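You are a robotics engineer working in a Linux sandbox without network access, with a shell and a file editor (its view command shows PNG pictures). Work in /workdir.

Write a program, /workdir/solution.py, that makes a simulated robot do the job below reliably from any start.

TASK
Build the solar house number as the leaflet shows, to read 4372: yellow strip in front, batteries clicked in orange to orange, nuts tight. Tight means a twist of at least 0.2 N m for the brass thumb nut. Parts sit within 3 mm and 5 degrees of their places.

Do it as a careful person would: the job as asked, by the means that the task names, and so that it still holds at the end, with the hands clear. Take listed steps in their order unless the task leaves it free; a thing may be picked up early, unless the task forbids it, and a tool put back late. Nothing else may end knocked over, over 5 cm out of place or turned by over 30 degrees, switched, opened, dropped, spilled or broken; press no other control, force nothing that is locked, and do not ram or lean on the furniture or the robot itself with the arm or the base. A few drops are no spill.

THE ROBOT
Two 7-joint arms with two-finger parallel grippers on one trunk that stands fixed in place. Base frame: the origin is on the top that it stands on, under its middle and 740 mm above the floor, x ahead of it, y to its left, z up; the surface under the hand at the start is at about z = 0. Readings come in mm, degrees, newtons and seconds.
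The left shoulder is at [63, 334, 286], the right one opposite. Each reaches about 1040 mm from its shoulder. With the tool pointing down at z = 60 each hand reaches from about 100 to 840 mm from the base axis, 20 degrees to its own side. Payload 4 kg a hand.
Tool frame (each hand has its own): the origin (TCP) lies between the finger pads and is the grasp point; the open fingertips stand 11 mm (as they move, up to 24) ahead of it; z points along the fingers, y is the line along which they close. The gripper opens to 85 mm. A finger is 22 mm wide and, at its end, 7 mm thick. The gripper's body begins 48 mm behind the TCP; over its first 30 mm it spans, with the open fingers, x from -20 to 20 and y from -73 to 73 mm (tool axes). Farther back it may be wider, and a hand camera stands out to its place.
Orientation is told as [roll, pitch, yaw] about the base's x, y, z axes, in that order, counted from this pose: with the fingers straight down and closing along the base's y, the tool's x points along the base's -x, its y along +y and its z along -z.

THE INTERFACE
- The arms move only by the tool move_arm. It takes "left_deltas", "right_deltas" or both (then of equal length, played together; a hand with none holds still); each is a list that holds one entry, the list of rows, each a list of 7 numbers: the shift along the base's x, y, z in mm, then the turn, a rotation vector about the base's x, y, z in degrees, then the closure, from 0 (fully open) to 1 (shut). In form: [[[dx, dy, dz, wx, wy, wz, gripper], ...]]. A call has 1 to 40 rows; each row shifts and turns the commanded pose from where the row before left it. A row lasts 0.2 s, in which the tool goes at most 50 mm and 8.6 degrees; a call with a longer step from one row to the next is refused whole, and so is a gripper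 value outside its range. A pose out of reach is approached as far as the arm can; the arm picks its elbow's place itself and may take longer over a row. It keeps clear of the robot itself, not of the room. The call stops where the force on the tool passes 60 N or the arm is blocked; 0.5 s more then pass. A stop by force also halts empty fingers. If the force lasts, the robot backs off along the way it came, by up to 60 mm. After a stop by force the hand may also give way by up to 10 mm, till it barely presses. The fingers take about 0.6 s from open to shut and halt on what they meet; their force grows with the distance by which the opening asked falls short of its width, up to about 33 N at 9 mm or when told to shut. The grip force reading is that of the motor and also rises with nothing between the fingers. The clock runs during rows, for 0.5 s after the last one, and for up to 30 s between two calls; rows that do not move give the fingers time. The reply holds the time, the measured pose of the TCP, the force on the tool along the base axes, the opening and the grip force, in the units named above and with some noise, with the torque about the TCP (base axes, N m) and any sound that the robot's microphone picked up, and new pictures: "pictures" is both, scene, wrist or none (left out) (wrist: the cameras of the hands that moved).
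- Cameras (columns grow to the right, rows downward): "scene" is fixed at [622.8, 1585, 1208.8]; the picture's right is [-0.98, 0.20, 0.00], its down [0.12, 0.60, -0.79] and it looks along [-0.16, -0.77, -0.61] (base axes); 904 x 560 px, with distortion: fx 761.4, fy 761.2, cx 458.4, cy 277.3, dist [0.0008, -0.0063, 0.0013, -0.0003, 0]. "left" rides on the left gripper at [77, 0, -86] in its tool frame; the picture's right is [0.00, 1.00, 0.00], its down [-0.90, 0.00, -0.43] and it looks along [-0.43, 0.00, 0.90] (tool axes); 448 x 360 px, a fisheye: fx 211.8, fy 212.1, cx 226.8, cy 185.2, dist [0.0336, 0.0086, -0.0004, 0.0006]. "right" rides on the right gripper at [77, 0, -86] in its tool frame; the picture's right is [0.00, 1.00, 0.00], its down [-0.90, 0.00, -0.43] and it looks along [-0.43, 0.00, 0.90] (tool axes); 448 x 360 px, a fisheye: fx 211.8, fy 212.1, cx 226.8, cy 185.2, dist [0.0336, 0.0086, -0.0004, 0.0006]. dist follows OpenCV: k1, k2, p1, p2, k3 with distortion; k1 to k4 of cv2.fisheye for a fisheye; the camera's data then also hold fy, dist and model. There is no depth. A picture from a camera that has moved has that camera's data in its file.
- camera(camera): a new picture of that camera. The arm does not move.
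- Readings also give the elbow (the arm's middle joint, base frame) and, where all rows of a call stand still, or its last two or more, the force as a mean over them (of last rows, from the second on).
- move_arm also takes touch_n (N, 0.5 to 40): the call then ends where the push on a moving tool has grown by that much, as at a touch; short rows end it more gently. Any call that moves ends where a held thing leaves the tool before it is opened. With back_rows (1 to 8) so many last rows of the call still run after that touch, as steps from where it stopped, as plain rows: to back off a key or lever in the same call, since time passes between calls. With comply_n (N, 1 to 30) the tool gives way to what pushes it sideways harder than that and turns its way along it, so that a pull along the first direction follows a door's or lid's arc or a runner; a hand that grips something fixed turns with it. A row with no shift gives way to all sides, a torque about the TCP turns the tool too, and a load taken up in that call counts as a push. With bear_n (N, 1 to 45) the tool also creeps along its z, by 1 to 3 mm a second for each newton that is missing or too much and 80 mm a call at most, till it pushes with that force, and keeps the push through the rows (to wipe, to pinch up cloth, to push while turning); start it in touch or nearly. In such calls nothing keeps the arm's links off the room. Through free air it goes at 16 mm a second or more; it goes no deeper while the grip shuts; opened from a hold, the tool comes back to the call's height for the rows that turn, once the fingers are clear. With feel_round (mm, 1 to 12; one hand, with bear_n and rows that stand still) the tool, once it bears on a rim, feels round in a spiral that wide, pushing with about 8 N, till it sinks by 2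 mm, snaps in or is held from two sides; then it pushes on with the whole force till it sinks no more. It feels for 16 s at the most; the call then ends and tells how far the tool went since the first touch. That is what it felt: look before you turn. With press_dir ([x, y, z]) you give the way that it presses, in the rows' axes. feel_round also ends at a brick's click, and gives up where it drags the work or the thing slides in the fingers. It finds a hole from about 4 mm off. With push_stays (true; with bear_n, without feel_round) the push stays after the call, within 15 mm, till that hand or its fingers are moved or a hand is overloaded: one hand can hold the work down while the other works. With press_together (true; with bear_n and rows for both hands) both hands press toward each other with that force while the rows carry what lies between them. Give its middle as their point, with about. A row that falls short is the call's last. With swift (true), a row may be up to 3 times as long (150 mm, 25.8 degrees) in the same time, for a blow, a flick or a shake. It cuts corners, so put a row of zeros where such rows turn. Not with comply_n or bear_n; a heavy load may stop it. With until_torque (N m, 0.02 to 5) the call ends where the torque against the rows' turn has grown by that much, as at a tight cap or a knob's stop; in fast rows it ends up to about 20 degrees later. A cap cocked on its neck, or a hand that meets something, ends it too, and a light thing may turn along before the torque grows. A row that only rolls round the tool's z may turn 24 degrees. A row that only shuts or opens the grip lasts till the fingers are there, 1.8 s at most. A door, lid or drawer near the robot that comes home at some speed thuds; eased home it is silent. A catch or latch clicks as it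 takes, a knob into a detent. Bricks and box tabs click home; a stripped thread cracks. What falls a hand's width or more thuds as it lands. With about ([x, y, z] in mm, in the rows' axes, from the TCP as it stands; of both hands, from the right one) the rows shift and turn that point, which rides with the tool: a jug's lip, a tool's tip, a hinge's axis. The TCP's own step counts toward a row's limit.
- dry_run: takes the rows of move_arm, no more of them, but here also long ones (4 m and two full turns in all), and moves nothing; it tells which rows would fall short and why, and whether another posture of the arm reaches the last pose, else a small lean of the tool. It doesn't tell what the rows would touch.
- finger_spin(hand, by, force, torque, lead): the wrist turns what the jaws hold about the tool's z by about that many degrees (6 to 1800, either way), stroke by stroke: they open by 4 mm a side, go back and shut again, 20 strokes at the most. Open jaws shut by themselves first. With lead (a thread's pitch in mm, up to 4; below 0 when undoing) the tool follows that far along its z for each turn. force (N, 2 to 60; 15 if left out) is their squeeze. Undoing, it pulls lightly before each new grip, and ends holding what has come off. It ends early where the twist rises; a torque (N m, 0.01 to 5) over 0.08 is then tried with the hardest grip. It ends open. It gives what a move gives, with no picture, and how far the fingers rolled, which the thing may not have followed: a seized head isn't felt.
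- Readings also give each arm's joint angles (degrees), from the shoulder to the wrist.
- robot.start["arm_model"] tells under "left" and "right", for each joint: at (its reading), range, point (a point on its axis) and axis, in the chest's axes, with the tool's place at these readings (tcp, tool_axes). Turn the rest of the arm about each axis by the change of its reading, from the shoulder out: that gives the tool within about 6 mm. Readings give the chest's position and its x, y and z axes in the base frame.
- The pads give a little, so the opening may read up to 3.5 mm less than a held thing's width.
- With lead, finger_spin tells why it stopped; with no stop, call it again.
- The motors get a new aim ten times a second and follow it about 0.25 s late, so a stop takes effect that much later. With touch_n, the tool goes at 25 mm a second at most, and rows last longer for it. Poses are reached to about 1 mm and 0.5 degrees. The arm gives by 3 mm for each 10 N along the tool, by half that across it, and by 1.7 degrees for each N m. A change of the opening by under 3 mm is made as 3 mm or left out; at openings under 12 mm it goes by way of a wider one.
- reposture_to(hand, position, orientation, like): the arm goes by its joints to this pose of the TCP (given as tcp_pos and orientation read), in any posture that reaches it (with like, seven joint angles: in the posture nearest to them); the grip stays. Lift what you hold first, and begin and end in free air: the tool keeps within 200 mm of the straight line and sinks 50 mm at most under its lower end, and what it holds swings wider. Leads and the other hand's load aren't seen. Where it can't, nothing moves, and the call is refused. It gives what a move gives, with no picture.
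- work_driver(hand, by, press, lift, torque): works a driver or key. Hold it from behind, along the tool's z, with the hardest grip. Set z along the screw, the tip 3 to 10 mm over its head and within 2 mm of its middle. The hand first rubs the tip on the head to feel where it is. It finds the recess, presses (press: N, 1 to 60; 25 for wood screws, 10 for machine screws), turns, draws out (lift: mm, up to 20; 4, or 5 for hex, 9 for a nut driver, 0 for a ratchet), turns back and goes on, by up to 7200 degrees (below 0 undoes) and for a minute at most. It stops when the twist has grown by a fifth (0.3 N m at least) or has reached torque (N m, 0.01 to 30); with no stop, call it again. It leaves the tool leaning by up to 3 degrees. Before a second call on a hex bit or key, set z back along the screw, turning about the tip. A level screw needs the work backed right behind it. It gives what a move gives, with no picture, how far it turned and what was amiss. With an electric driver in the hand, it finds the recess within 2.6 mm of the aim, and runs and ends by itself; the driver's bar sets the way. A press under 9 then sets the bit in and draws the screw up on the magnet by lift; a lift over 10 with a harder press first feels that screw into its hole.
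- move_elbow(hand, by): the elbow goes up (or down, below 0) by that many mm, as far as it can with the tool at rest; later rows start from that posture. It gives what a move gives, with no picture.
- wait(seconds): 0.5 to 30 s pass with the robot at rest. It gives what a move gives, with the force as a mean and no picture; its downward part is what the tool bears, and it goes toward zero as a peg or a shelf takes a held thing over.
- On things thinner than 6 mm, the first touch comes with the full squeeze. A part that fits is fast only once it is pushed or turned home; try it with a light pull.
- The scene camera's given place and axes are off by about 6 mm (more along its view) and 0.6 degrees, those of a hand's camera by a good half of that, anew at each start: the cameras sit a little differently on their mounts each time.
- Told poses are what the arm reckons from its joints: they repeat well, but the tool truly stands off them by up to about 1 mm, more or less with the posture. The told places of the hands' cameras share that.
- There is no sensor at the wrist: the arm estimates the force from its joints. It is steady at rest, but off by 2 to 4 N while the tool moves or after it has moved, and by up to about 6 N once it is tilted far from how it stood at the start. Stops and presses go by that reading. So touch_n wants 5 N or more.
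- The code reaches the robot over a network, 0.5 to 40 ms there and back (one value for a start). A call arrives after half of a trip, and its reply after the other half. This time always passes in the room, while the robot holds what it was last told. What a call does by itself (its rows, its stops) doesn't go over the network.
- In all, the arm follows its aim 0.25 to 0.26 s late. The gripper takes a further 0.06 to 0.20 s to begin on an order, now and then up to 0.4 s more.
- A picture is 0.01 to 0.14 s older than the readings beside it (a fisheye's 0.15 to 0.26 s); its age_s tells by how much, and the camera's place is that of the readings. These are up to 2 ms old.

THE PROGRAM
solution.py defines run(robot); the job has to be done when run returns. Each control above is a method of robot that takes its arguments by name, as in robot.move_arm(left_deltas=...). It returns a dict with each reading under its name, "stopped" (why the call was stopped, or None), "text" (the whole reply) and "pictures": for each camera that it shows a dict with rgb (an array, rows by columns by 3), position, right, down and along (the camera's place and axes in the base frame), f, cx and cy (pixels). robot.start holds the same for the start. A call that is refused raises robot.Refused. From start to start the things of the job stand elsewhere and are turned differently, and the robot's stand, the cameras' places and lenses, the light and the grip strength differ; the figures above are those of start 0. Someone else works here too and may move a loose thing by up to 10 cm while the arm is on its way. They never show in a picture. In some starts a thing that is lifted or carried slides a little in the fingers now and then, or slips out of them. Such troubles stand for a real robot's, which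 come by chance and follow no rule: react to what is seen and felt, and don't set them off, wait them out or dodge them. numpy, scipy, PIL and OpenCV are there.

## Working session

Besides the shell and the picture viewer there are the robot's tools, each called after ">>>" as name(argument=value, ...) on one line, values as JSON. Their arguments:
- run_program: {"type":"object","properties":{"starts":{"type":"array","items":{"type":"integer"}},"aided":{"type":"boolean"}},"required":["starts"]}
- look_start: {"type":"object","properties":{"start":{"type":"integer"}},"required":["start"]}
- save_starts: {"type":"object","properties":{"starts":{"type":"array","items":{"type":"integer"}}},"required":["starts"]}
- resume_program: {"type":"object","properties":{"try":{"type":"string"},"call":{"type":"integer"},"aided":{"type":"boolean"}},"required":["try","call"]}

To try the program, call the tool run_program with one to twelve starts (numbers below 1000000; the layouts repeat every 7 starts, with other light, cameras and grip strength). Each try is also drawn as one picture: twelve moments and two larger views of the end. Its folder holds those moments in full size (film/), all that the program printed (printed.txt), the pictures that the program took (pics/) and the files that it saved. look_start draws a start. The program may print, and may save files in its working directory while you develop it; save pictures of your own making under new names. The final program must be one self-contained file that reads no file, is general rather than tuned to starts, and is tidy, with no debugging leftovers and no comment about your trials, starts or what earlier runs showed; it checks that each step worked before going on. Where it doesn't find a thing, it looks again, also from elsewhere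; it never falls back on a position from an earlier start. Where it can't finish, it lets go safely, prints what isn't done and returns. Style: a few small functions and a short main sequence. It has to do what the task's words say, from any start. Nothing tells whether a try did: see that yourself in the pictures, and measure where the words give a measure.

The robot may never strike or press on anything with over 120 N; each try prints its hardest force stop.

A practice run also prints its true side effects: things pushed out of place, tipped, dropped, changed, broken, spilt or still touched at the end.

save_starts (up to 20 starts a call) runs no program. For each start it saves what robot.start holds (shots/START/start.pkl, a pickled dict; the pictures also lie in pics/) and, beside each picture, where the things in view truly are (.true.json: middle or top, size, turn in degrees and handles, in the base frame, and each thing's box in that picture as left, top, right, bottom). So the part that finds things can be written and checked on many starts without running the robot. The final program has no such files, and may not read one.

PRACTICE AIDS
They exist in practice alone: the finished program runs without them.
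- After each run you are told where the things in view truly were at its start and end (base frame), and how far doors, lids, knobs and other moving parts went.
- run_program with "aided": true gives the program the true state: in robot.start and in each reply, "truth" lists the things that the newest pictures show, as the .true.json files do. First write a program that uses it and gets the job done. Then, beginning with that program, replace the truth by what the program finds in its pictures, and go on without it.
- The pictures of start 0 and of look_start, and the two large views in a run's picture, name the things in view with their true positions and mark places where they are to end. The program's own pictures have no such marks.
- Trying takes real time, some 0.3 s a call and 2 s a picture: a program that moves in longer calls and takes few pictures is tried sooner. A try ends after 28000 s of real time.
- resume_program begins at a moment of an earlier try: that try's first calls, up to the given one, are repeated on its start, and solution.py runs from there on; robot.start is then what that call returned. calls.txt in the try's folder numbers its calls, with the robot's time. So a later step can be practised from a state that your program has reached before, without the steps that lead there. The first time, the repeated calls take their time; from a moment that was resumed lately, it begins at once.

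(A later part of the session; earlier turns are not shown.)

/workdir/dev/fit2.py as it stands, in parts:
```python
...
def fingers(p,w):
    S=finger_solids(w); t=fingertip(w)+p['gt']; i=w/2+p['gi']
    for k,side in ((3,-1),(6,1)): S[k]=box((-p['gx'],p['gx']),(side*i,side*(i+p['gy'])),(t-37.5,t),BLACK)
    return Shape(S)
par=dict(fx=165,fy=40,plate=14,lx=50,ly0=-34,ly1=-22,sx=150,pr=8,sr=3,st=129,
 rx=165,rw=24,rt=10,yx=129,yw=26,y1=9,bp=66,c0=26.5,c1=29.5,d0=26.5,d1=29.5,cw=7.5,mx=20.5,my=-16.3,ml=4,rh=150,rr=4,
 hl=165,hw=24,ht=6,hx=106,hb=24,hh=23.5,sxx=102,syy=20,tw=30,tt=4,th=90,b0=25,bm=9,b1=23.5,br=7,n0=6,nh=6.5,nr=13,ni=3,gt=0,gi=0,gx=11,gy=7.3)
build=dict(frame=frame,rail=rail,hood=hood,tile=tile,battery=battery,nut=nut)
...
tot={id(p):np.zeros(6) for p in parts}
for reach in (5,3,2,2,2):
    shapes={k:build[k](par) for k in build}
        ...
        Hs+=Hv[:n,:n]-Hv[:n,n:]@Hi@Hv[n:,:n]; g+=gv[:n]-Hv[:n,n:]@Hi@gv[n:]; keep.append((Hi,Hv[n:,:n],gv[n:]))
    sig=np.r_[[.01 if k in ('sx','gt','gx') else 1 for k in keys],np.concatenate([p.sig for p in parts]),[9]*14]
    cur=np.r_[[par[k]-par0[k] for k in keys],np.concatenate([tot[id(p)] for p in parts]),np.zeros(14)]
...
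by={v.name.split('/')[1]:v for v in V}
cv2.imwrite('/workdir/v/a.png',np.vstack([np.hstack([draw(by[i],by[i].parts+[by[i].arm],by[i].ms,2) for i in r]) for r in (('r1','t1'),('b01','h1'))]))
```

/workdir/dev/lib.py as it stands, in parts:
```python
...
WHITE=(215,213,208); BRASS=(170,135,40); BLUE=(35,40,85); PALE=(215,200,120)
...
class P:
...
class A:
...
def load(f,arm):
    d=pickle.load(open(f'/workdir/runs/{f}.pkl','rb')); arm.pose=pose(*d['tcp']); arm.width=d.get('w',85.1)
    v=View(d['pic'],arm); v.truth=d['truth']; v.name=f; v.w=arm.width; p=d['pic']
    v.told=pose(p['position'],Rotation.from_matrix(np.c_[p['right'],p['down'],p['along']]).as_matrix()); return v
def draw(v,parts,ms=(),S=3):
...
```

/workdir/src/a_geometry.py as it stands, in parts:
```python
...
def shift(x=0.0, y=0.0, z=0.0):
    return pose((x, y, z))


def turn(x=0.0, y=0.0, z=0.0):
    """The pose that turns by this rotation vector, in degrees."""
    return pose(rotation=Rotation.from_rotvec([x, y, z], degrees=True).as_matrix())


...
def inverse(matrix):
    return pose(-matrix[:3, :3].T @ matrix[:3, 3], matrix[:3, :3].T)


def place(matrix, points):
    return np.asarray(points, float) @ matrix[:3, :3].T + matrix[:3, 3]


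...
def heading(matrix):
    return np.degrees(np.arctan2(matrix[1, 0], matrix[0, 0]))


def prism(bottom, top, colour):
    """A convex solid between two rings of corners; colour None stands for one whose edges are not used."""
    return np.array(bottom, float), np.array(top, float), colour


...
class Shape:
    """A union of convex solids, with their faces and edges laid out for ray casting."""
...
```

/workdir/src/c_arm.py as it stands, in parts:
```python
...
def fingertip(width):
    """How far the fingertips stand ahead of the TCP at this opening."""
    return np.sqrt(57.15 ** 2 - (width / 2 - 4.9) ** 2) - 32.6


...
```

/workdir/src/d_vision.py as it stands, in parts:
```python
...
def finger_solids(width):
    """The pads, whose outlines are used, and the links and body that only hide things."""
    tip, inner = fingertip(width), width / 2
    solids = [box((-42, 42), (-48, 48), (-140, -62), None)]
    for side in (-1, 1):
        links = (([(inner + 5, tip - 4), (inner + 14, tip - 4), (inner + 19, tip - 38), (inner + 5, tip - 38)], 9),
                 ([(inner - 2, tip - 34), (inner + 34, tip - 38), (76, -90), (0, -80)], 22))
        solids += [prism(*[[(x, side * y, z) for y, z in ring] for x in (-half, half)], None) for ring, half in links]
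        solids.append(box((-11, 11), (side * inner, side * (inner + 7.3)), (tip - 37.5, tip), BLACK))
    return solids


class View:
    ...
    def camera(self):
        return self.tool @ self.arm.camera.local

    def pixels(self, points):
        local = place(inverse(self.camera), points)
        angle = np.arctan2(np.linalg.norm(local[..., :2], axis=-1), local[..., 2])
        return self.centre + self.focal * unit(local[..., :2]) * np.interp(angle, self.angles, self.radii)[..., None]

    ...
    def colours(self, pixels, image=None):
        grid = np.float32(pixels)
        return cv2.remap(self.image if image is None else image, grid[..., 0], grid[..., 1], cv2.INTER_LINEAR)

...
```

View /workdir/v/a.png

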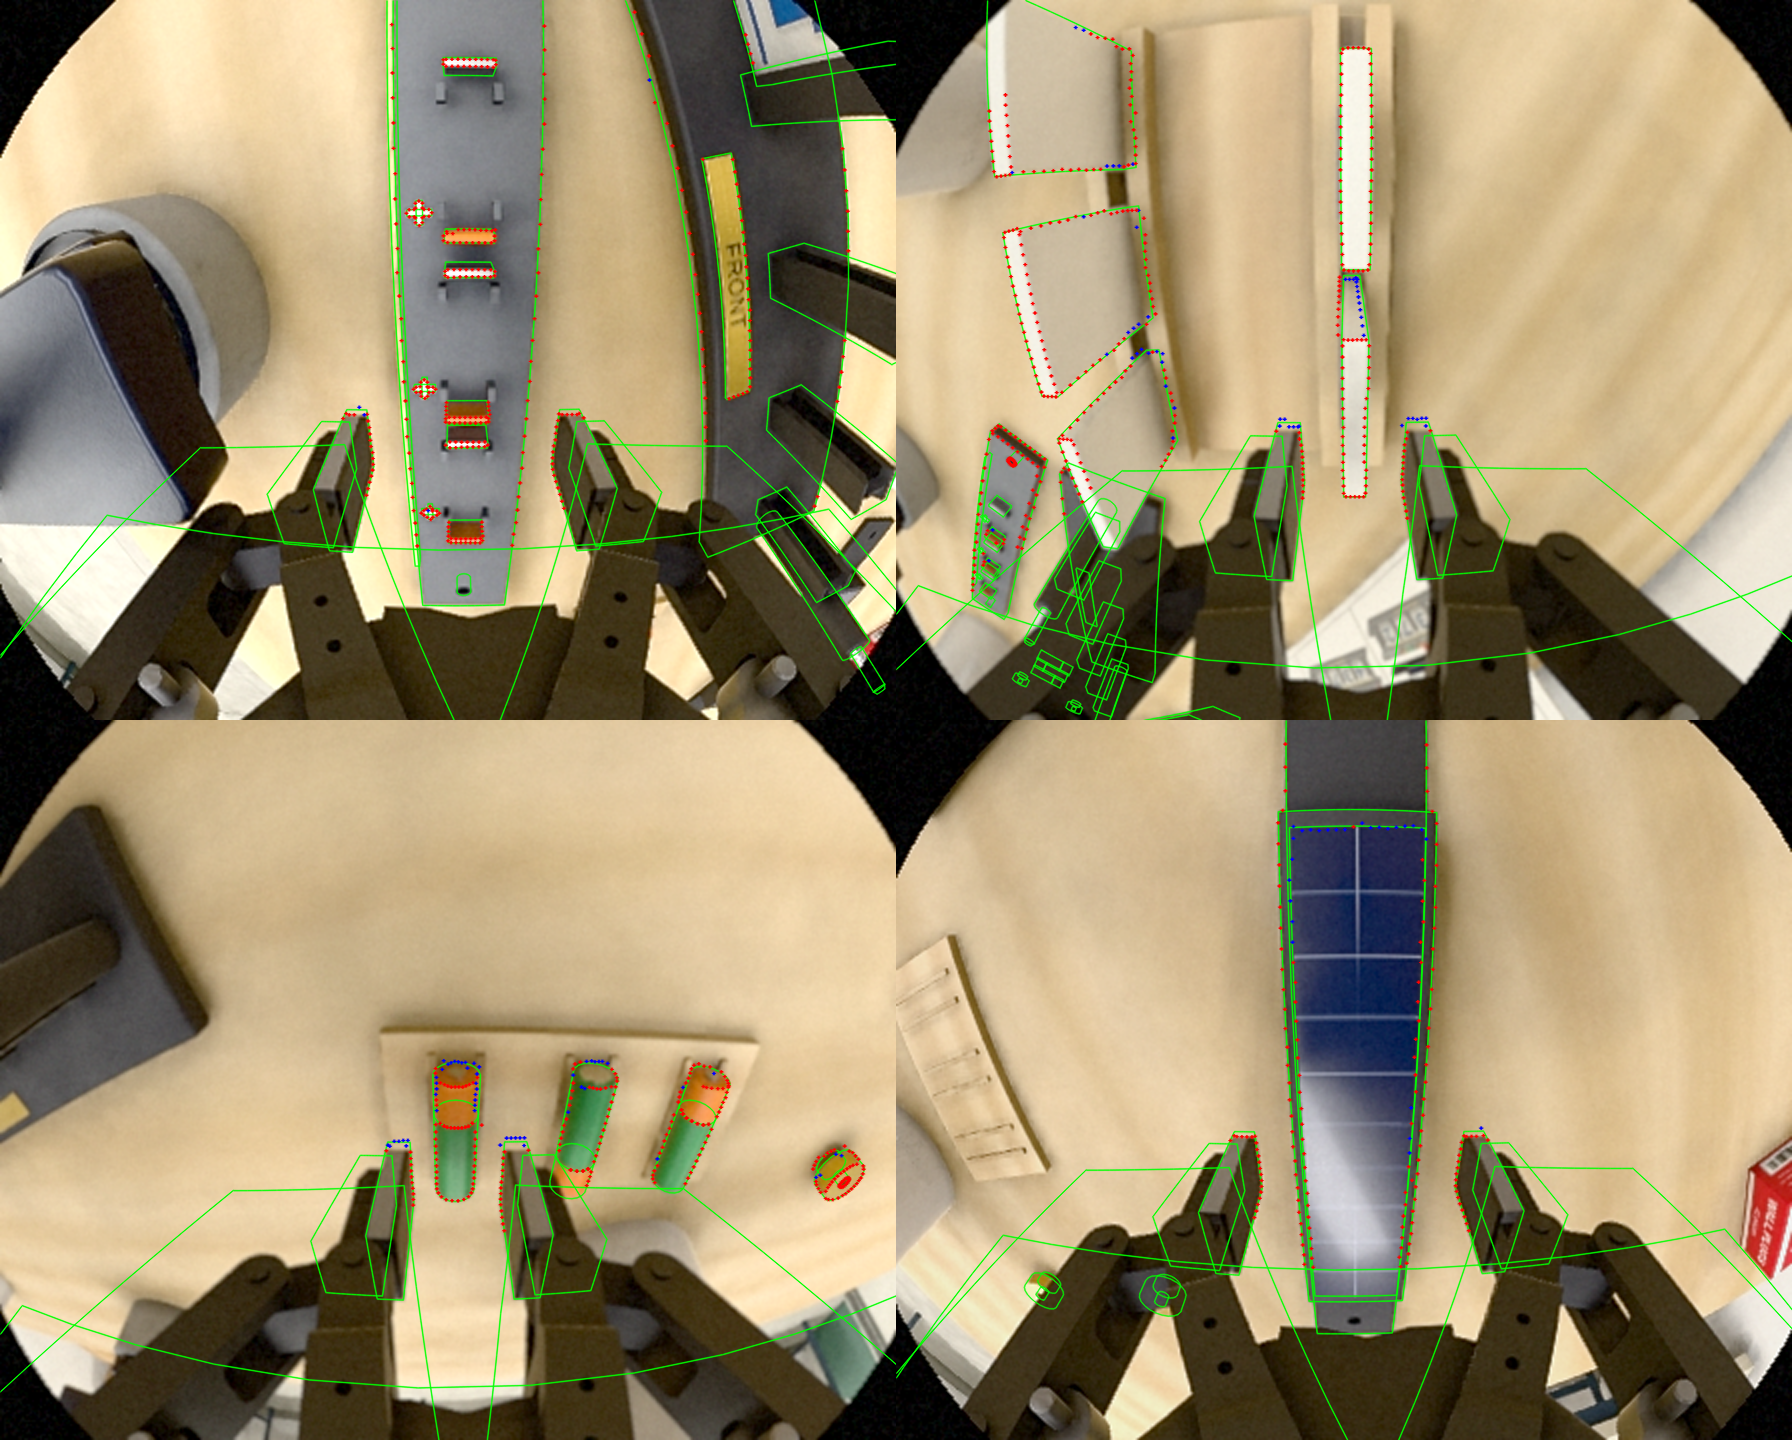

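```bash
cd /workdir/dev; sed -i 's/solids = \[box((-42, 42), (-48, 48), (-140, -62), None)\]/solids = [box((-22, 22), (-48, 48), (-140, -48), None)]/' ../src/d_vision.py
python3 - <<'EOF'
s=open('fit2.py').read()
s=s.replace("t=fingertip(w)+p['gt']; i=w/2+p['gi']","t=fingertip(w)+p['gt']+p['gu']*(85-w)/50+p['gv']*(85-w)*(35-w)/600; i=w/2+p['gi']+p['gj']*(85-w)/50")
s=s.replace("gt=0,gi=0,gx=11,gy=7.3","gt=-.5,gu=-2,gv=0,gj=0,gi=0,gx=11,gy=6.4").replace("('sx','gt','gx')","('sx',)").replace("for reach in (5,3,2,2,2)","for reach in (5,4,2,2)")
s=s.replace("rt=10,","rt=11,").replace("c0=26.5,c1=29.5,d0=26.5,d1=29.5","c0=25.8,c1=28.7,d0=25.8,d1=28.7").replace("nh=6.5","nh=7.8").replace("(('r1','t1'),('b01','h1'))","(('over','t1'),)")
open('fit2.py','w').write(s)
EOF
python3 fit2.py 1 | cut -c1-900 | grep -v "^\[("
```

```text
fx=163.91 fy=39.41 plate=13.03 lx=50.28 ly0=-34.10 ly1=-21.81 sx=150.00 pr=7.69 sr=2.95 st=129.14 rx=164.80 rw=24.02 rt=10.85 yx=129.14 yw=26.33 y1=8.82 bp=65.84 c0=25.73 c1=28.79 d0=25.84 d1=28.64 cw=7.80 mx=20.06 my=-16.41 ml=4.11 rh=149.78 rr=3.80 hl=164.72 hw=23.75 ht=5.52 hx=105.61 hb=23.87 hh=23.23 sxx=100.45 syy=20.61 tw=29.74 tt=3.95 th=89.13 b0=24.69 bm=9.13 b1=23.41 br=6.88 n0=5.86 nh=8.01 nr=13.14 ni=3.42 gt=-1.13 gu=-0.31 gv=-0.20 gj=0.37 gi=-0.50 gx=9.55 gy=7.94
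bias {'left': np.float64(-0.12507159734087572), 'right': np.float64(0.0232982552096634)} {'left': array([-2.16, -1.72,  8.93, -0.45,  0.26, -0.14]), 'right': array([-0.1 , -2.61, -5.66,  0.02,  0.  ,  0.04])}
{'frame': (0.41, 3810, 4064), 'rail': (0.34, 3900, 3950), 'hood': (0.34, 1591, 1724), 'tile': (0.57, 3159, 4491), 'finger': (0.29, 2254, 2306), 'battery': (0.42, 2357, 2543), 'nut': (0.43, 1323, 1625)}
view sd [0.28 0.36 0.27 0.06 0.04 0.04] mean L [-0.05  0.08  0.05  0.    0.   -0.  ] R [ 0.06 -0.1  -0.08 -0.01  0.02  0.  ]
```

View /workdir/v/a.png

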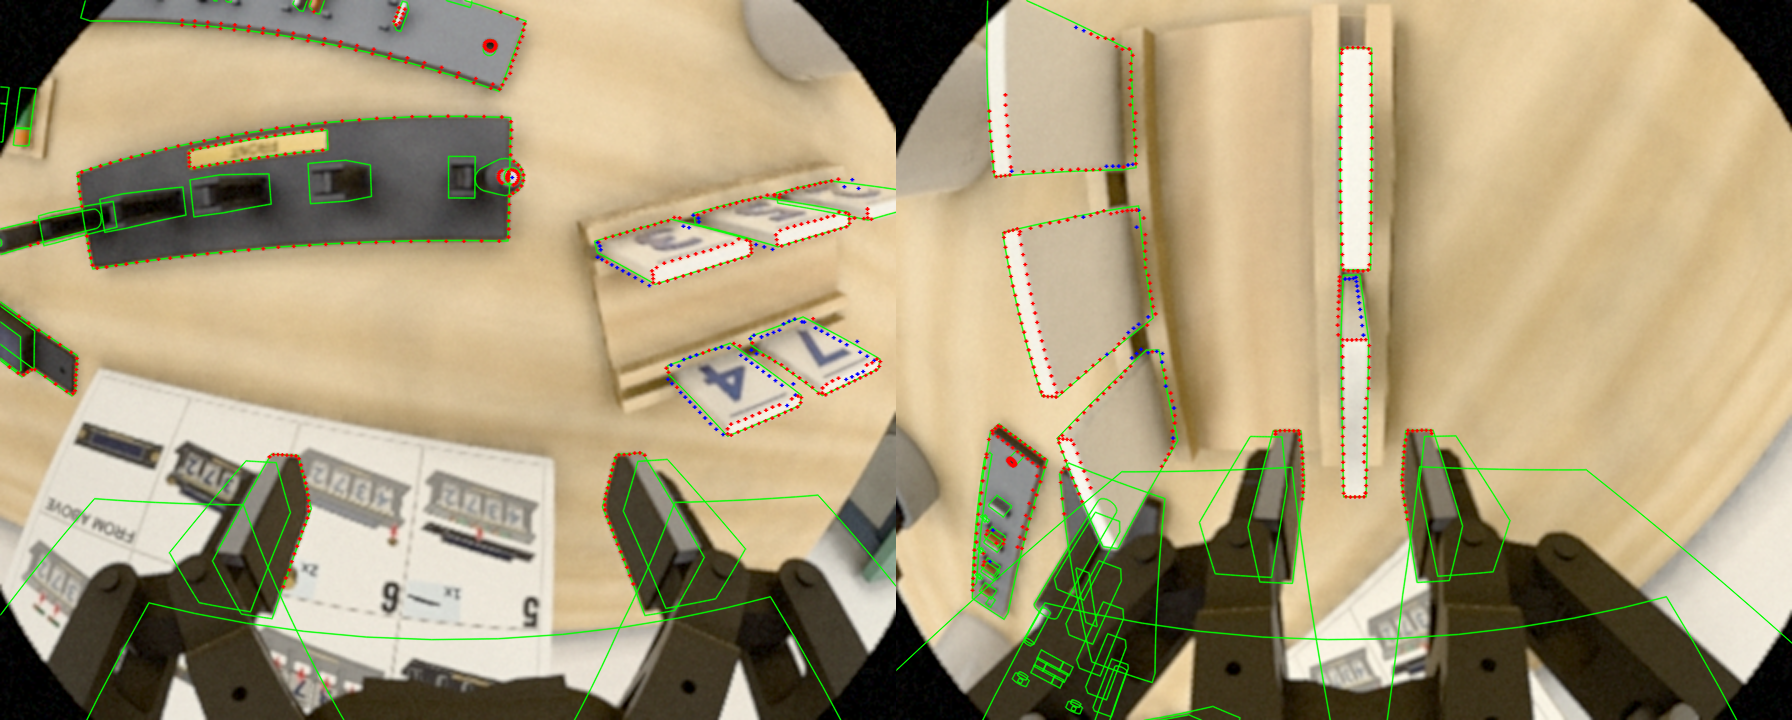

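```bash
cd /workdir/dev; cat > t2.py <<'EOF'
from lib import *
import json
for s in range(7):
    T={}
    for f in glob.glob(f'/workdir/shots/{s}/pics/*.true.json')+glob.glob(f'/workdir/shots/{s+7}/pics/*.true.json'):
        for t in json.load(open(f))['things']: T[t['name']]=t
    F=shift(*T['house number frame']['centre'][:2])@turn(z=T['house number frame']['yaw'])
    print(s,heading(F).round(),[(n[:7],place(inverse(F),T[n]['centre'])[:2].round().tolist(),round(T[n]['yaw']-heading(F))) for n in ('leaflet','wall plug box','grooved tile rack','solar panel hood','cell rest') if n in T], T.get('wall plug box',{}).get('size'))
M=pickle.load(open('mount4.pkl','rb')); a=A(); a.camera.local=M['left']
tiles=[shift(x,y,8)@turn(z=-63.7) for x,y in ((340.6,306.3),(258.8,223.2),(305.1,378.7),(189.6,364.1),(224.2,293.2))]
u,w=np.meshgrid(np.arange(-30,30,.25),np.arange(90,0,-.25)); out=[]
for T,f in zip(tiles,('rack3','rack4','rack3','rack3','rack3')):
    best=[]
    for f in ('rack0','rack1','rack3','rack4'):
        v=load('003_start4/'+f,a); best.append(v.colours(v.pixels(place(T,np.stack([u,0*u-4.5,w],-1)))))
    im=np.ascontiguousarray(np.clip(np.mean(best[2:],0)[:,:,::-1]*1.3,0,255).astype(np.uint8))
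    for k in range(0,360,40): cv2.line(im,(0,k),(240,k),(0,0,255),1); cv2.line(im,(k,0),(k,360),(0,0,255),1)
    out.append(im)
top=np.hstack(out)
L=shift(526,-11)@turn(z=-95); S=P(Shape([prism(*[[(x,-96,0),(x,96,0),(x,96,265)] for x in (-210,210)],WHITE)]),L)
ims=[]
for f in ('010_start4/r7','011_start4/b03'):
    a.camera.local=M['right' if '010' in f else 'left']; v=load(f,a); ims.append(draw(v,[S],S=1))
a.camera.local=M['right']; v=load('009_start4/r4',a); ims.append(draw(v,[S],S=1))
b=np.hstack(ims); cv2.imwrite('/workdir/v/a.png',np.vstack([cv2.copyMakeBorder(top,0,0,0,b.shape[1]-1200,0),b]))
EOF
python3 t2.py
```

```text
0 -132.0 [('leaflet', [2.0, 252.0], -2), ('grooved', [-348.0, 5.0], 13), ('solar p', [376.0, 57.0], 3), ('cell re', [324.0, -62.0], -13)] None
1 -134.0 [('leaflet', [-49.0, 250.0], 20), ('grooved', [-339.0, -173.0], -16), ('solar p', [364.0, 19.0], -10), ('cell re', [247.0, -112.0], 11)] None
2 -72.0 [('leaflet', [85.0, 268.0], -16), ('wall pl', [617.0, 125.0], -11), ('grooved', [-337.0, 144.0], -19), ('solar p', [349.0, -84.0], -15)] [90.0, 55.0, 40.0]
3 -89.0 [('leaflet', [-115.0, 246.0], -18), ('grooved', [-370.0, -23.0], -16), ('solar p', [403.0, 41.0], -19), ('cell re', [249.0, -170.0], 32)] None
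4 -83.0 [('leaflet', [12.0, 269.0], -12), ('wall pl', [607.0, 280.0], 0), ('grooved', [-346.0, 58.0], 19), ('solar p', [385.0, 59.0], -30), ('cell re', [266.0, -115.0], -19)] [90.0, 55.0, 40.0]
5 -103.0 [('leaflet', [-112.0, 264.0], 10), ('grooved', [-279.0, -252.0], 42), ('solar p', [401.0, 66.0], 18), ('cell re', [309.0, -142.0], -2)] None
6 -95.0 [('leaflet', [-170.0, 264.0], 13), ('grooved', [-306.0, -166.0], 6), ('solar p', [404.0, 74.0], 17), ('cell re', [290.0, -195.0], 14)] None
```

View /workdir/v/a.png

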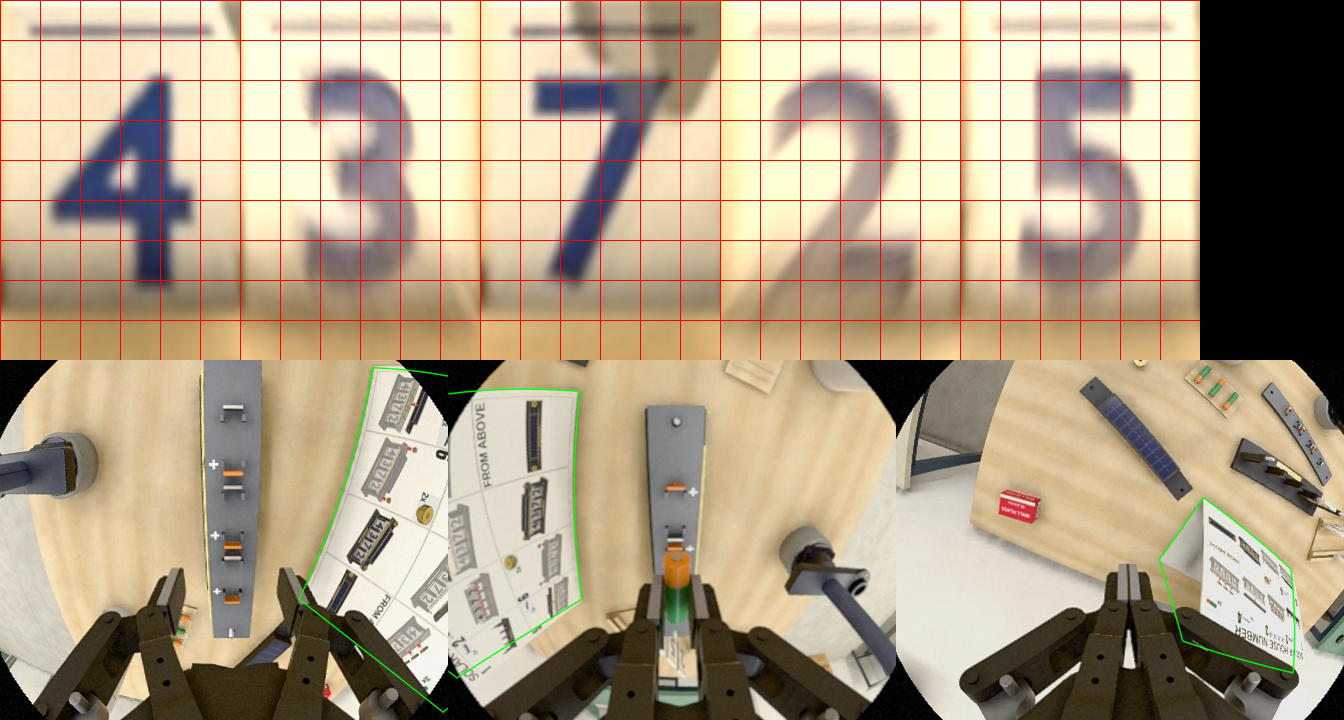

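```bash
cd /workdir; ls; ls src dev runs; cat src/a_geometry.py
```

```text
dev
pics
runs
shots
solution.py
src
start0
v
dev:
base.py
crop.py
e1.py
e2.py
e3.py
e4.py
e5.py
e6.py
fit1.pkl
fit1.py
fit2.py
hb.py
kin0.py
lib.py
model4.py
mont.py
mount4.pkl
ortho.py
p1.py
p2.py
p3.py
p4.py
p5.py
p6.py
p7.py
proj.py
t1.py
t2.py
t_arm.py
vis0.py

runs:
002_start4
003_start4
004_start2
005_start0
005_start11
005_start4
005_start9
006_start5
007_start4
008_start4
009_start4
010_start4
011_start4
012_start4
013_start4
014_start4
015_start4

src:
a_geometry.py
c_arm.py
d_vision.py
import cv2
import numpy as np
from scipy.spatial.transform import Rotation

HANDS = ("left", "right")
X, Y, Z = np.eye(3)


# ---------------------------------------------------------------- poses and solids

def pose(position=(0, 0, 0), rotation=np.eye(3)):
    matrix = np.eye(4)
    matrix[:3, :3], matrix[:3, 3] = rotation, position
    return matrix


def shift(x=0.0, y=0.0, z=0.0):
    return pose((x, y, z))


def turn(x=0.0, y=0.0, z=0.0):
    """The pose that turns by this rotation vector, in degrees."""
    return pose(rotation=Rotation.from_rotvec([x, y, z], degrees=True).as_matrix())


def nudge(step):
    """The pose for six numbers: a shift in mm and a rotation vector in degrees."""
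    return shift(*step[:3]) @ turn(*step[3:])


def inverse(matrix):
    return pose(-matrix[:3, :3].T @ matrix[:3, 3], matrix[:3, :3].T)


def place(matrix, points):
    return np.asarray(points, float) @ matrix[:3, :3].T + matrix[:3, 3]


def step_between(start, end):
    """Shift and rotation vector, in the outer frame, that lead from one pose to another."""
    spin = Rotation.from_matrix(end[:3, :3] @ start[:3, :3].T).as_rotvec(degrees=True)
    return np.r_[end[:3, 3] - start[:3, 3], spin]


def advance(start, step):
    """The pose reached from the start by a shift and a turn about the outer frame's axes."""
    return pose(start[:3, 3] + step[:3], turn(*step[3:])[:3, :3] @ start[:3, :3])


def gap(start, end):
    """Distance and angle between two poses."""
    step = step_between(start, end)
    return np.linalg.norm(step[:3]), np.linalg.norm(step[3:])


def unit(vectors):
    return vectors / (np.linalg.norm(vectors, axis=-1, keepdims=True) + 1e-12)


def heading(matrix):
    return np.degrees(np.arctan2(matrix[1, 0], matrix[0, 0]))


def prism(bottom, top, colour):
    """A convex solid between two rings of corners; colour None stands for one whose edges are not used."""
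    return np.array(bottom, float), np.array(top, float), colour


def box(xs, ys, zs, colour):
    ring = [(xs[0], ys[0]), (xs[1], ys[0]), (xs[1], ys[1]), (xs[0], ys[1])]
    return prism(*[[(x, y, z) for x, y in ring] for z in zs], colour)


def rod(start, end, radius, colour, end_radius=None, sides=20):
    axis = unit(np.subtract(end, start, dtype=float))
    across = unit(np.cross(axis, Y if abs(axis[1]) < 0.9 else X))
    angles = np.arange(sides)[:, None] * 2 * np.pi / sides
    ring = (np.cos(angles) * across + np.sin(angles) * np.cross(axis, across)) * (1 + 3.3 / sides ** 2)
    return prism(start + radius * ring, end + (end_radius or radius) * ring, colour)


class Shape:
    """A union of convex solids, with their faces and edges laid out for ray casting."""

    def __init__(self, solids):
        corners, normals, offsets, edges, owners = [], [], [], [], []
        for index, (bottom, top, _) in enumerate(solids):
            count, corner, face = len(bottom), len(corners), len(normals)
            middle = (bottom.mean(0) + top.mean(0)) / 2
            for a, b, c in [(bottom[i], bottom[i - 1], top[i]) for i in range(count)] + [bottom[:3], top[:3]]:
                normal = unit(np.cross(b - a, c - a))
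                normals.append(normal * np.sign(normal @ (a - middle)))
                offsets.append(normals[-1] @ a)
                owners.append(index)
            for i in range(count):
                a, b, side = corner + i, corner + (i - 1) % count, face + i
                edges += [(a, b, side, face + count), (a + count, b + count, side, face + count + 1),
                          (a, a + count, side, face + (i + 1) % count)]
            corners += [*bottom, *top]
        self.corners, self.normals, self.offsets = np.array(corners), np.array(normals), np.array(offsets)
        self.edges, self.owners = np.array(edges), np.array(owners)
        self.first_faces = np.searchsorted(owners, np.arange(len(solids)))
        self.colours = np.array([solids[owner][2] or (np.nan,) * 3 for owner in owners], float)
        self.bounds = np.array([self.corners.min(0), self.corners.max(0)])

    def cast(self, origins, rays):
        """Depth (inf for a miss) and face of each ray's first hit."""
        origins, rays = np.broadcast_arrays(origins, rays + 1e-9)
        depth, face = np.full(len(rays), np.inf), np.zeros(len(rays), int)
        slabs = (self.bounds[:, None] - origins) / rays
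        near = slabs.min(0).max(1) < slabs.max(0).min(1)
        if near.any():
            slope = rays[near] @ self.normals.T + 1e-12
            reach = (self.offsets - origins[near] @ self.normals.T) / slope
            inward = np.where(slope < 0, reach, -np.inf)
            enter = np.maximum.reduceat(inward, self.first_faces, axis=1)
            leave = np.minimum.reduceat(np.where(slope > 0, reach, np.inf), self.first_faces, axis=1)
            enter[(enter > leave) | (enter < 0)] = np.inf
            depth[near] = enter.min(1)
            face[near] = np.where(self.owners == enter.argmin(1)[:, None], inward, -np.inf).argmax(1)
        return depth, face

    def front_edges(self, origin):
        """The edges of the coloured faces that are turned to the origin."""
        facing = (self.normals @ origin > self.offsets) & ~np.isnan(self.colours[:, 0])
        return self.edges[facing[self.edges[:, 2:]].any(1)]

    def distance(self, points):
        """A lower bound of each point's distance from the shape."""
        return np.maximum.reduceat(points @ self.normals.T - self.offsets, self.first_faces, axis=-1).min(-1)
```

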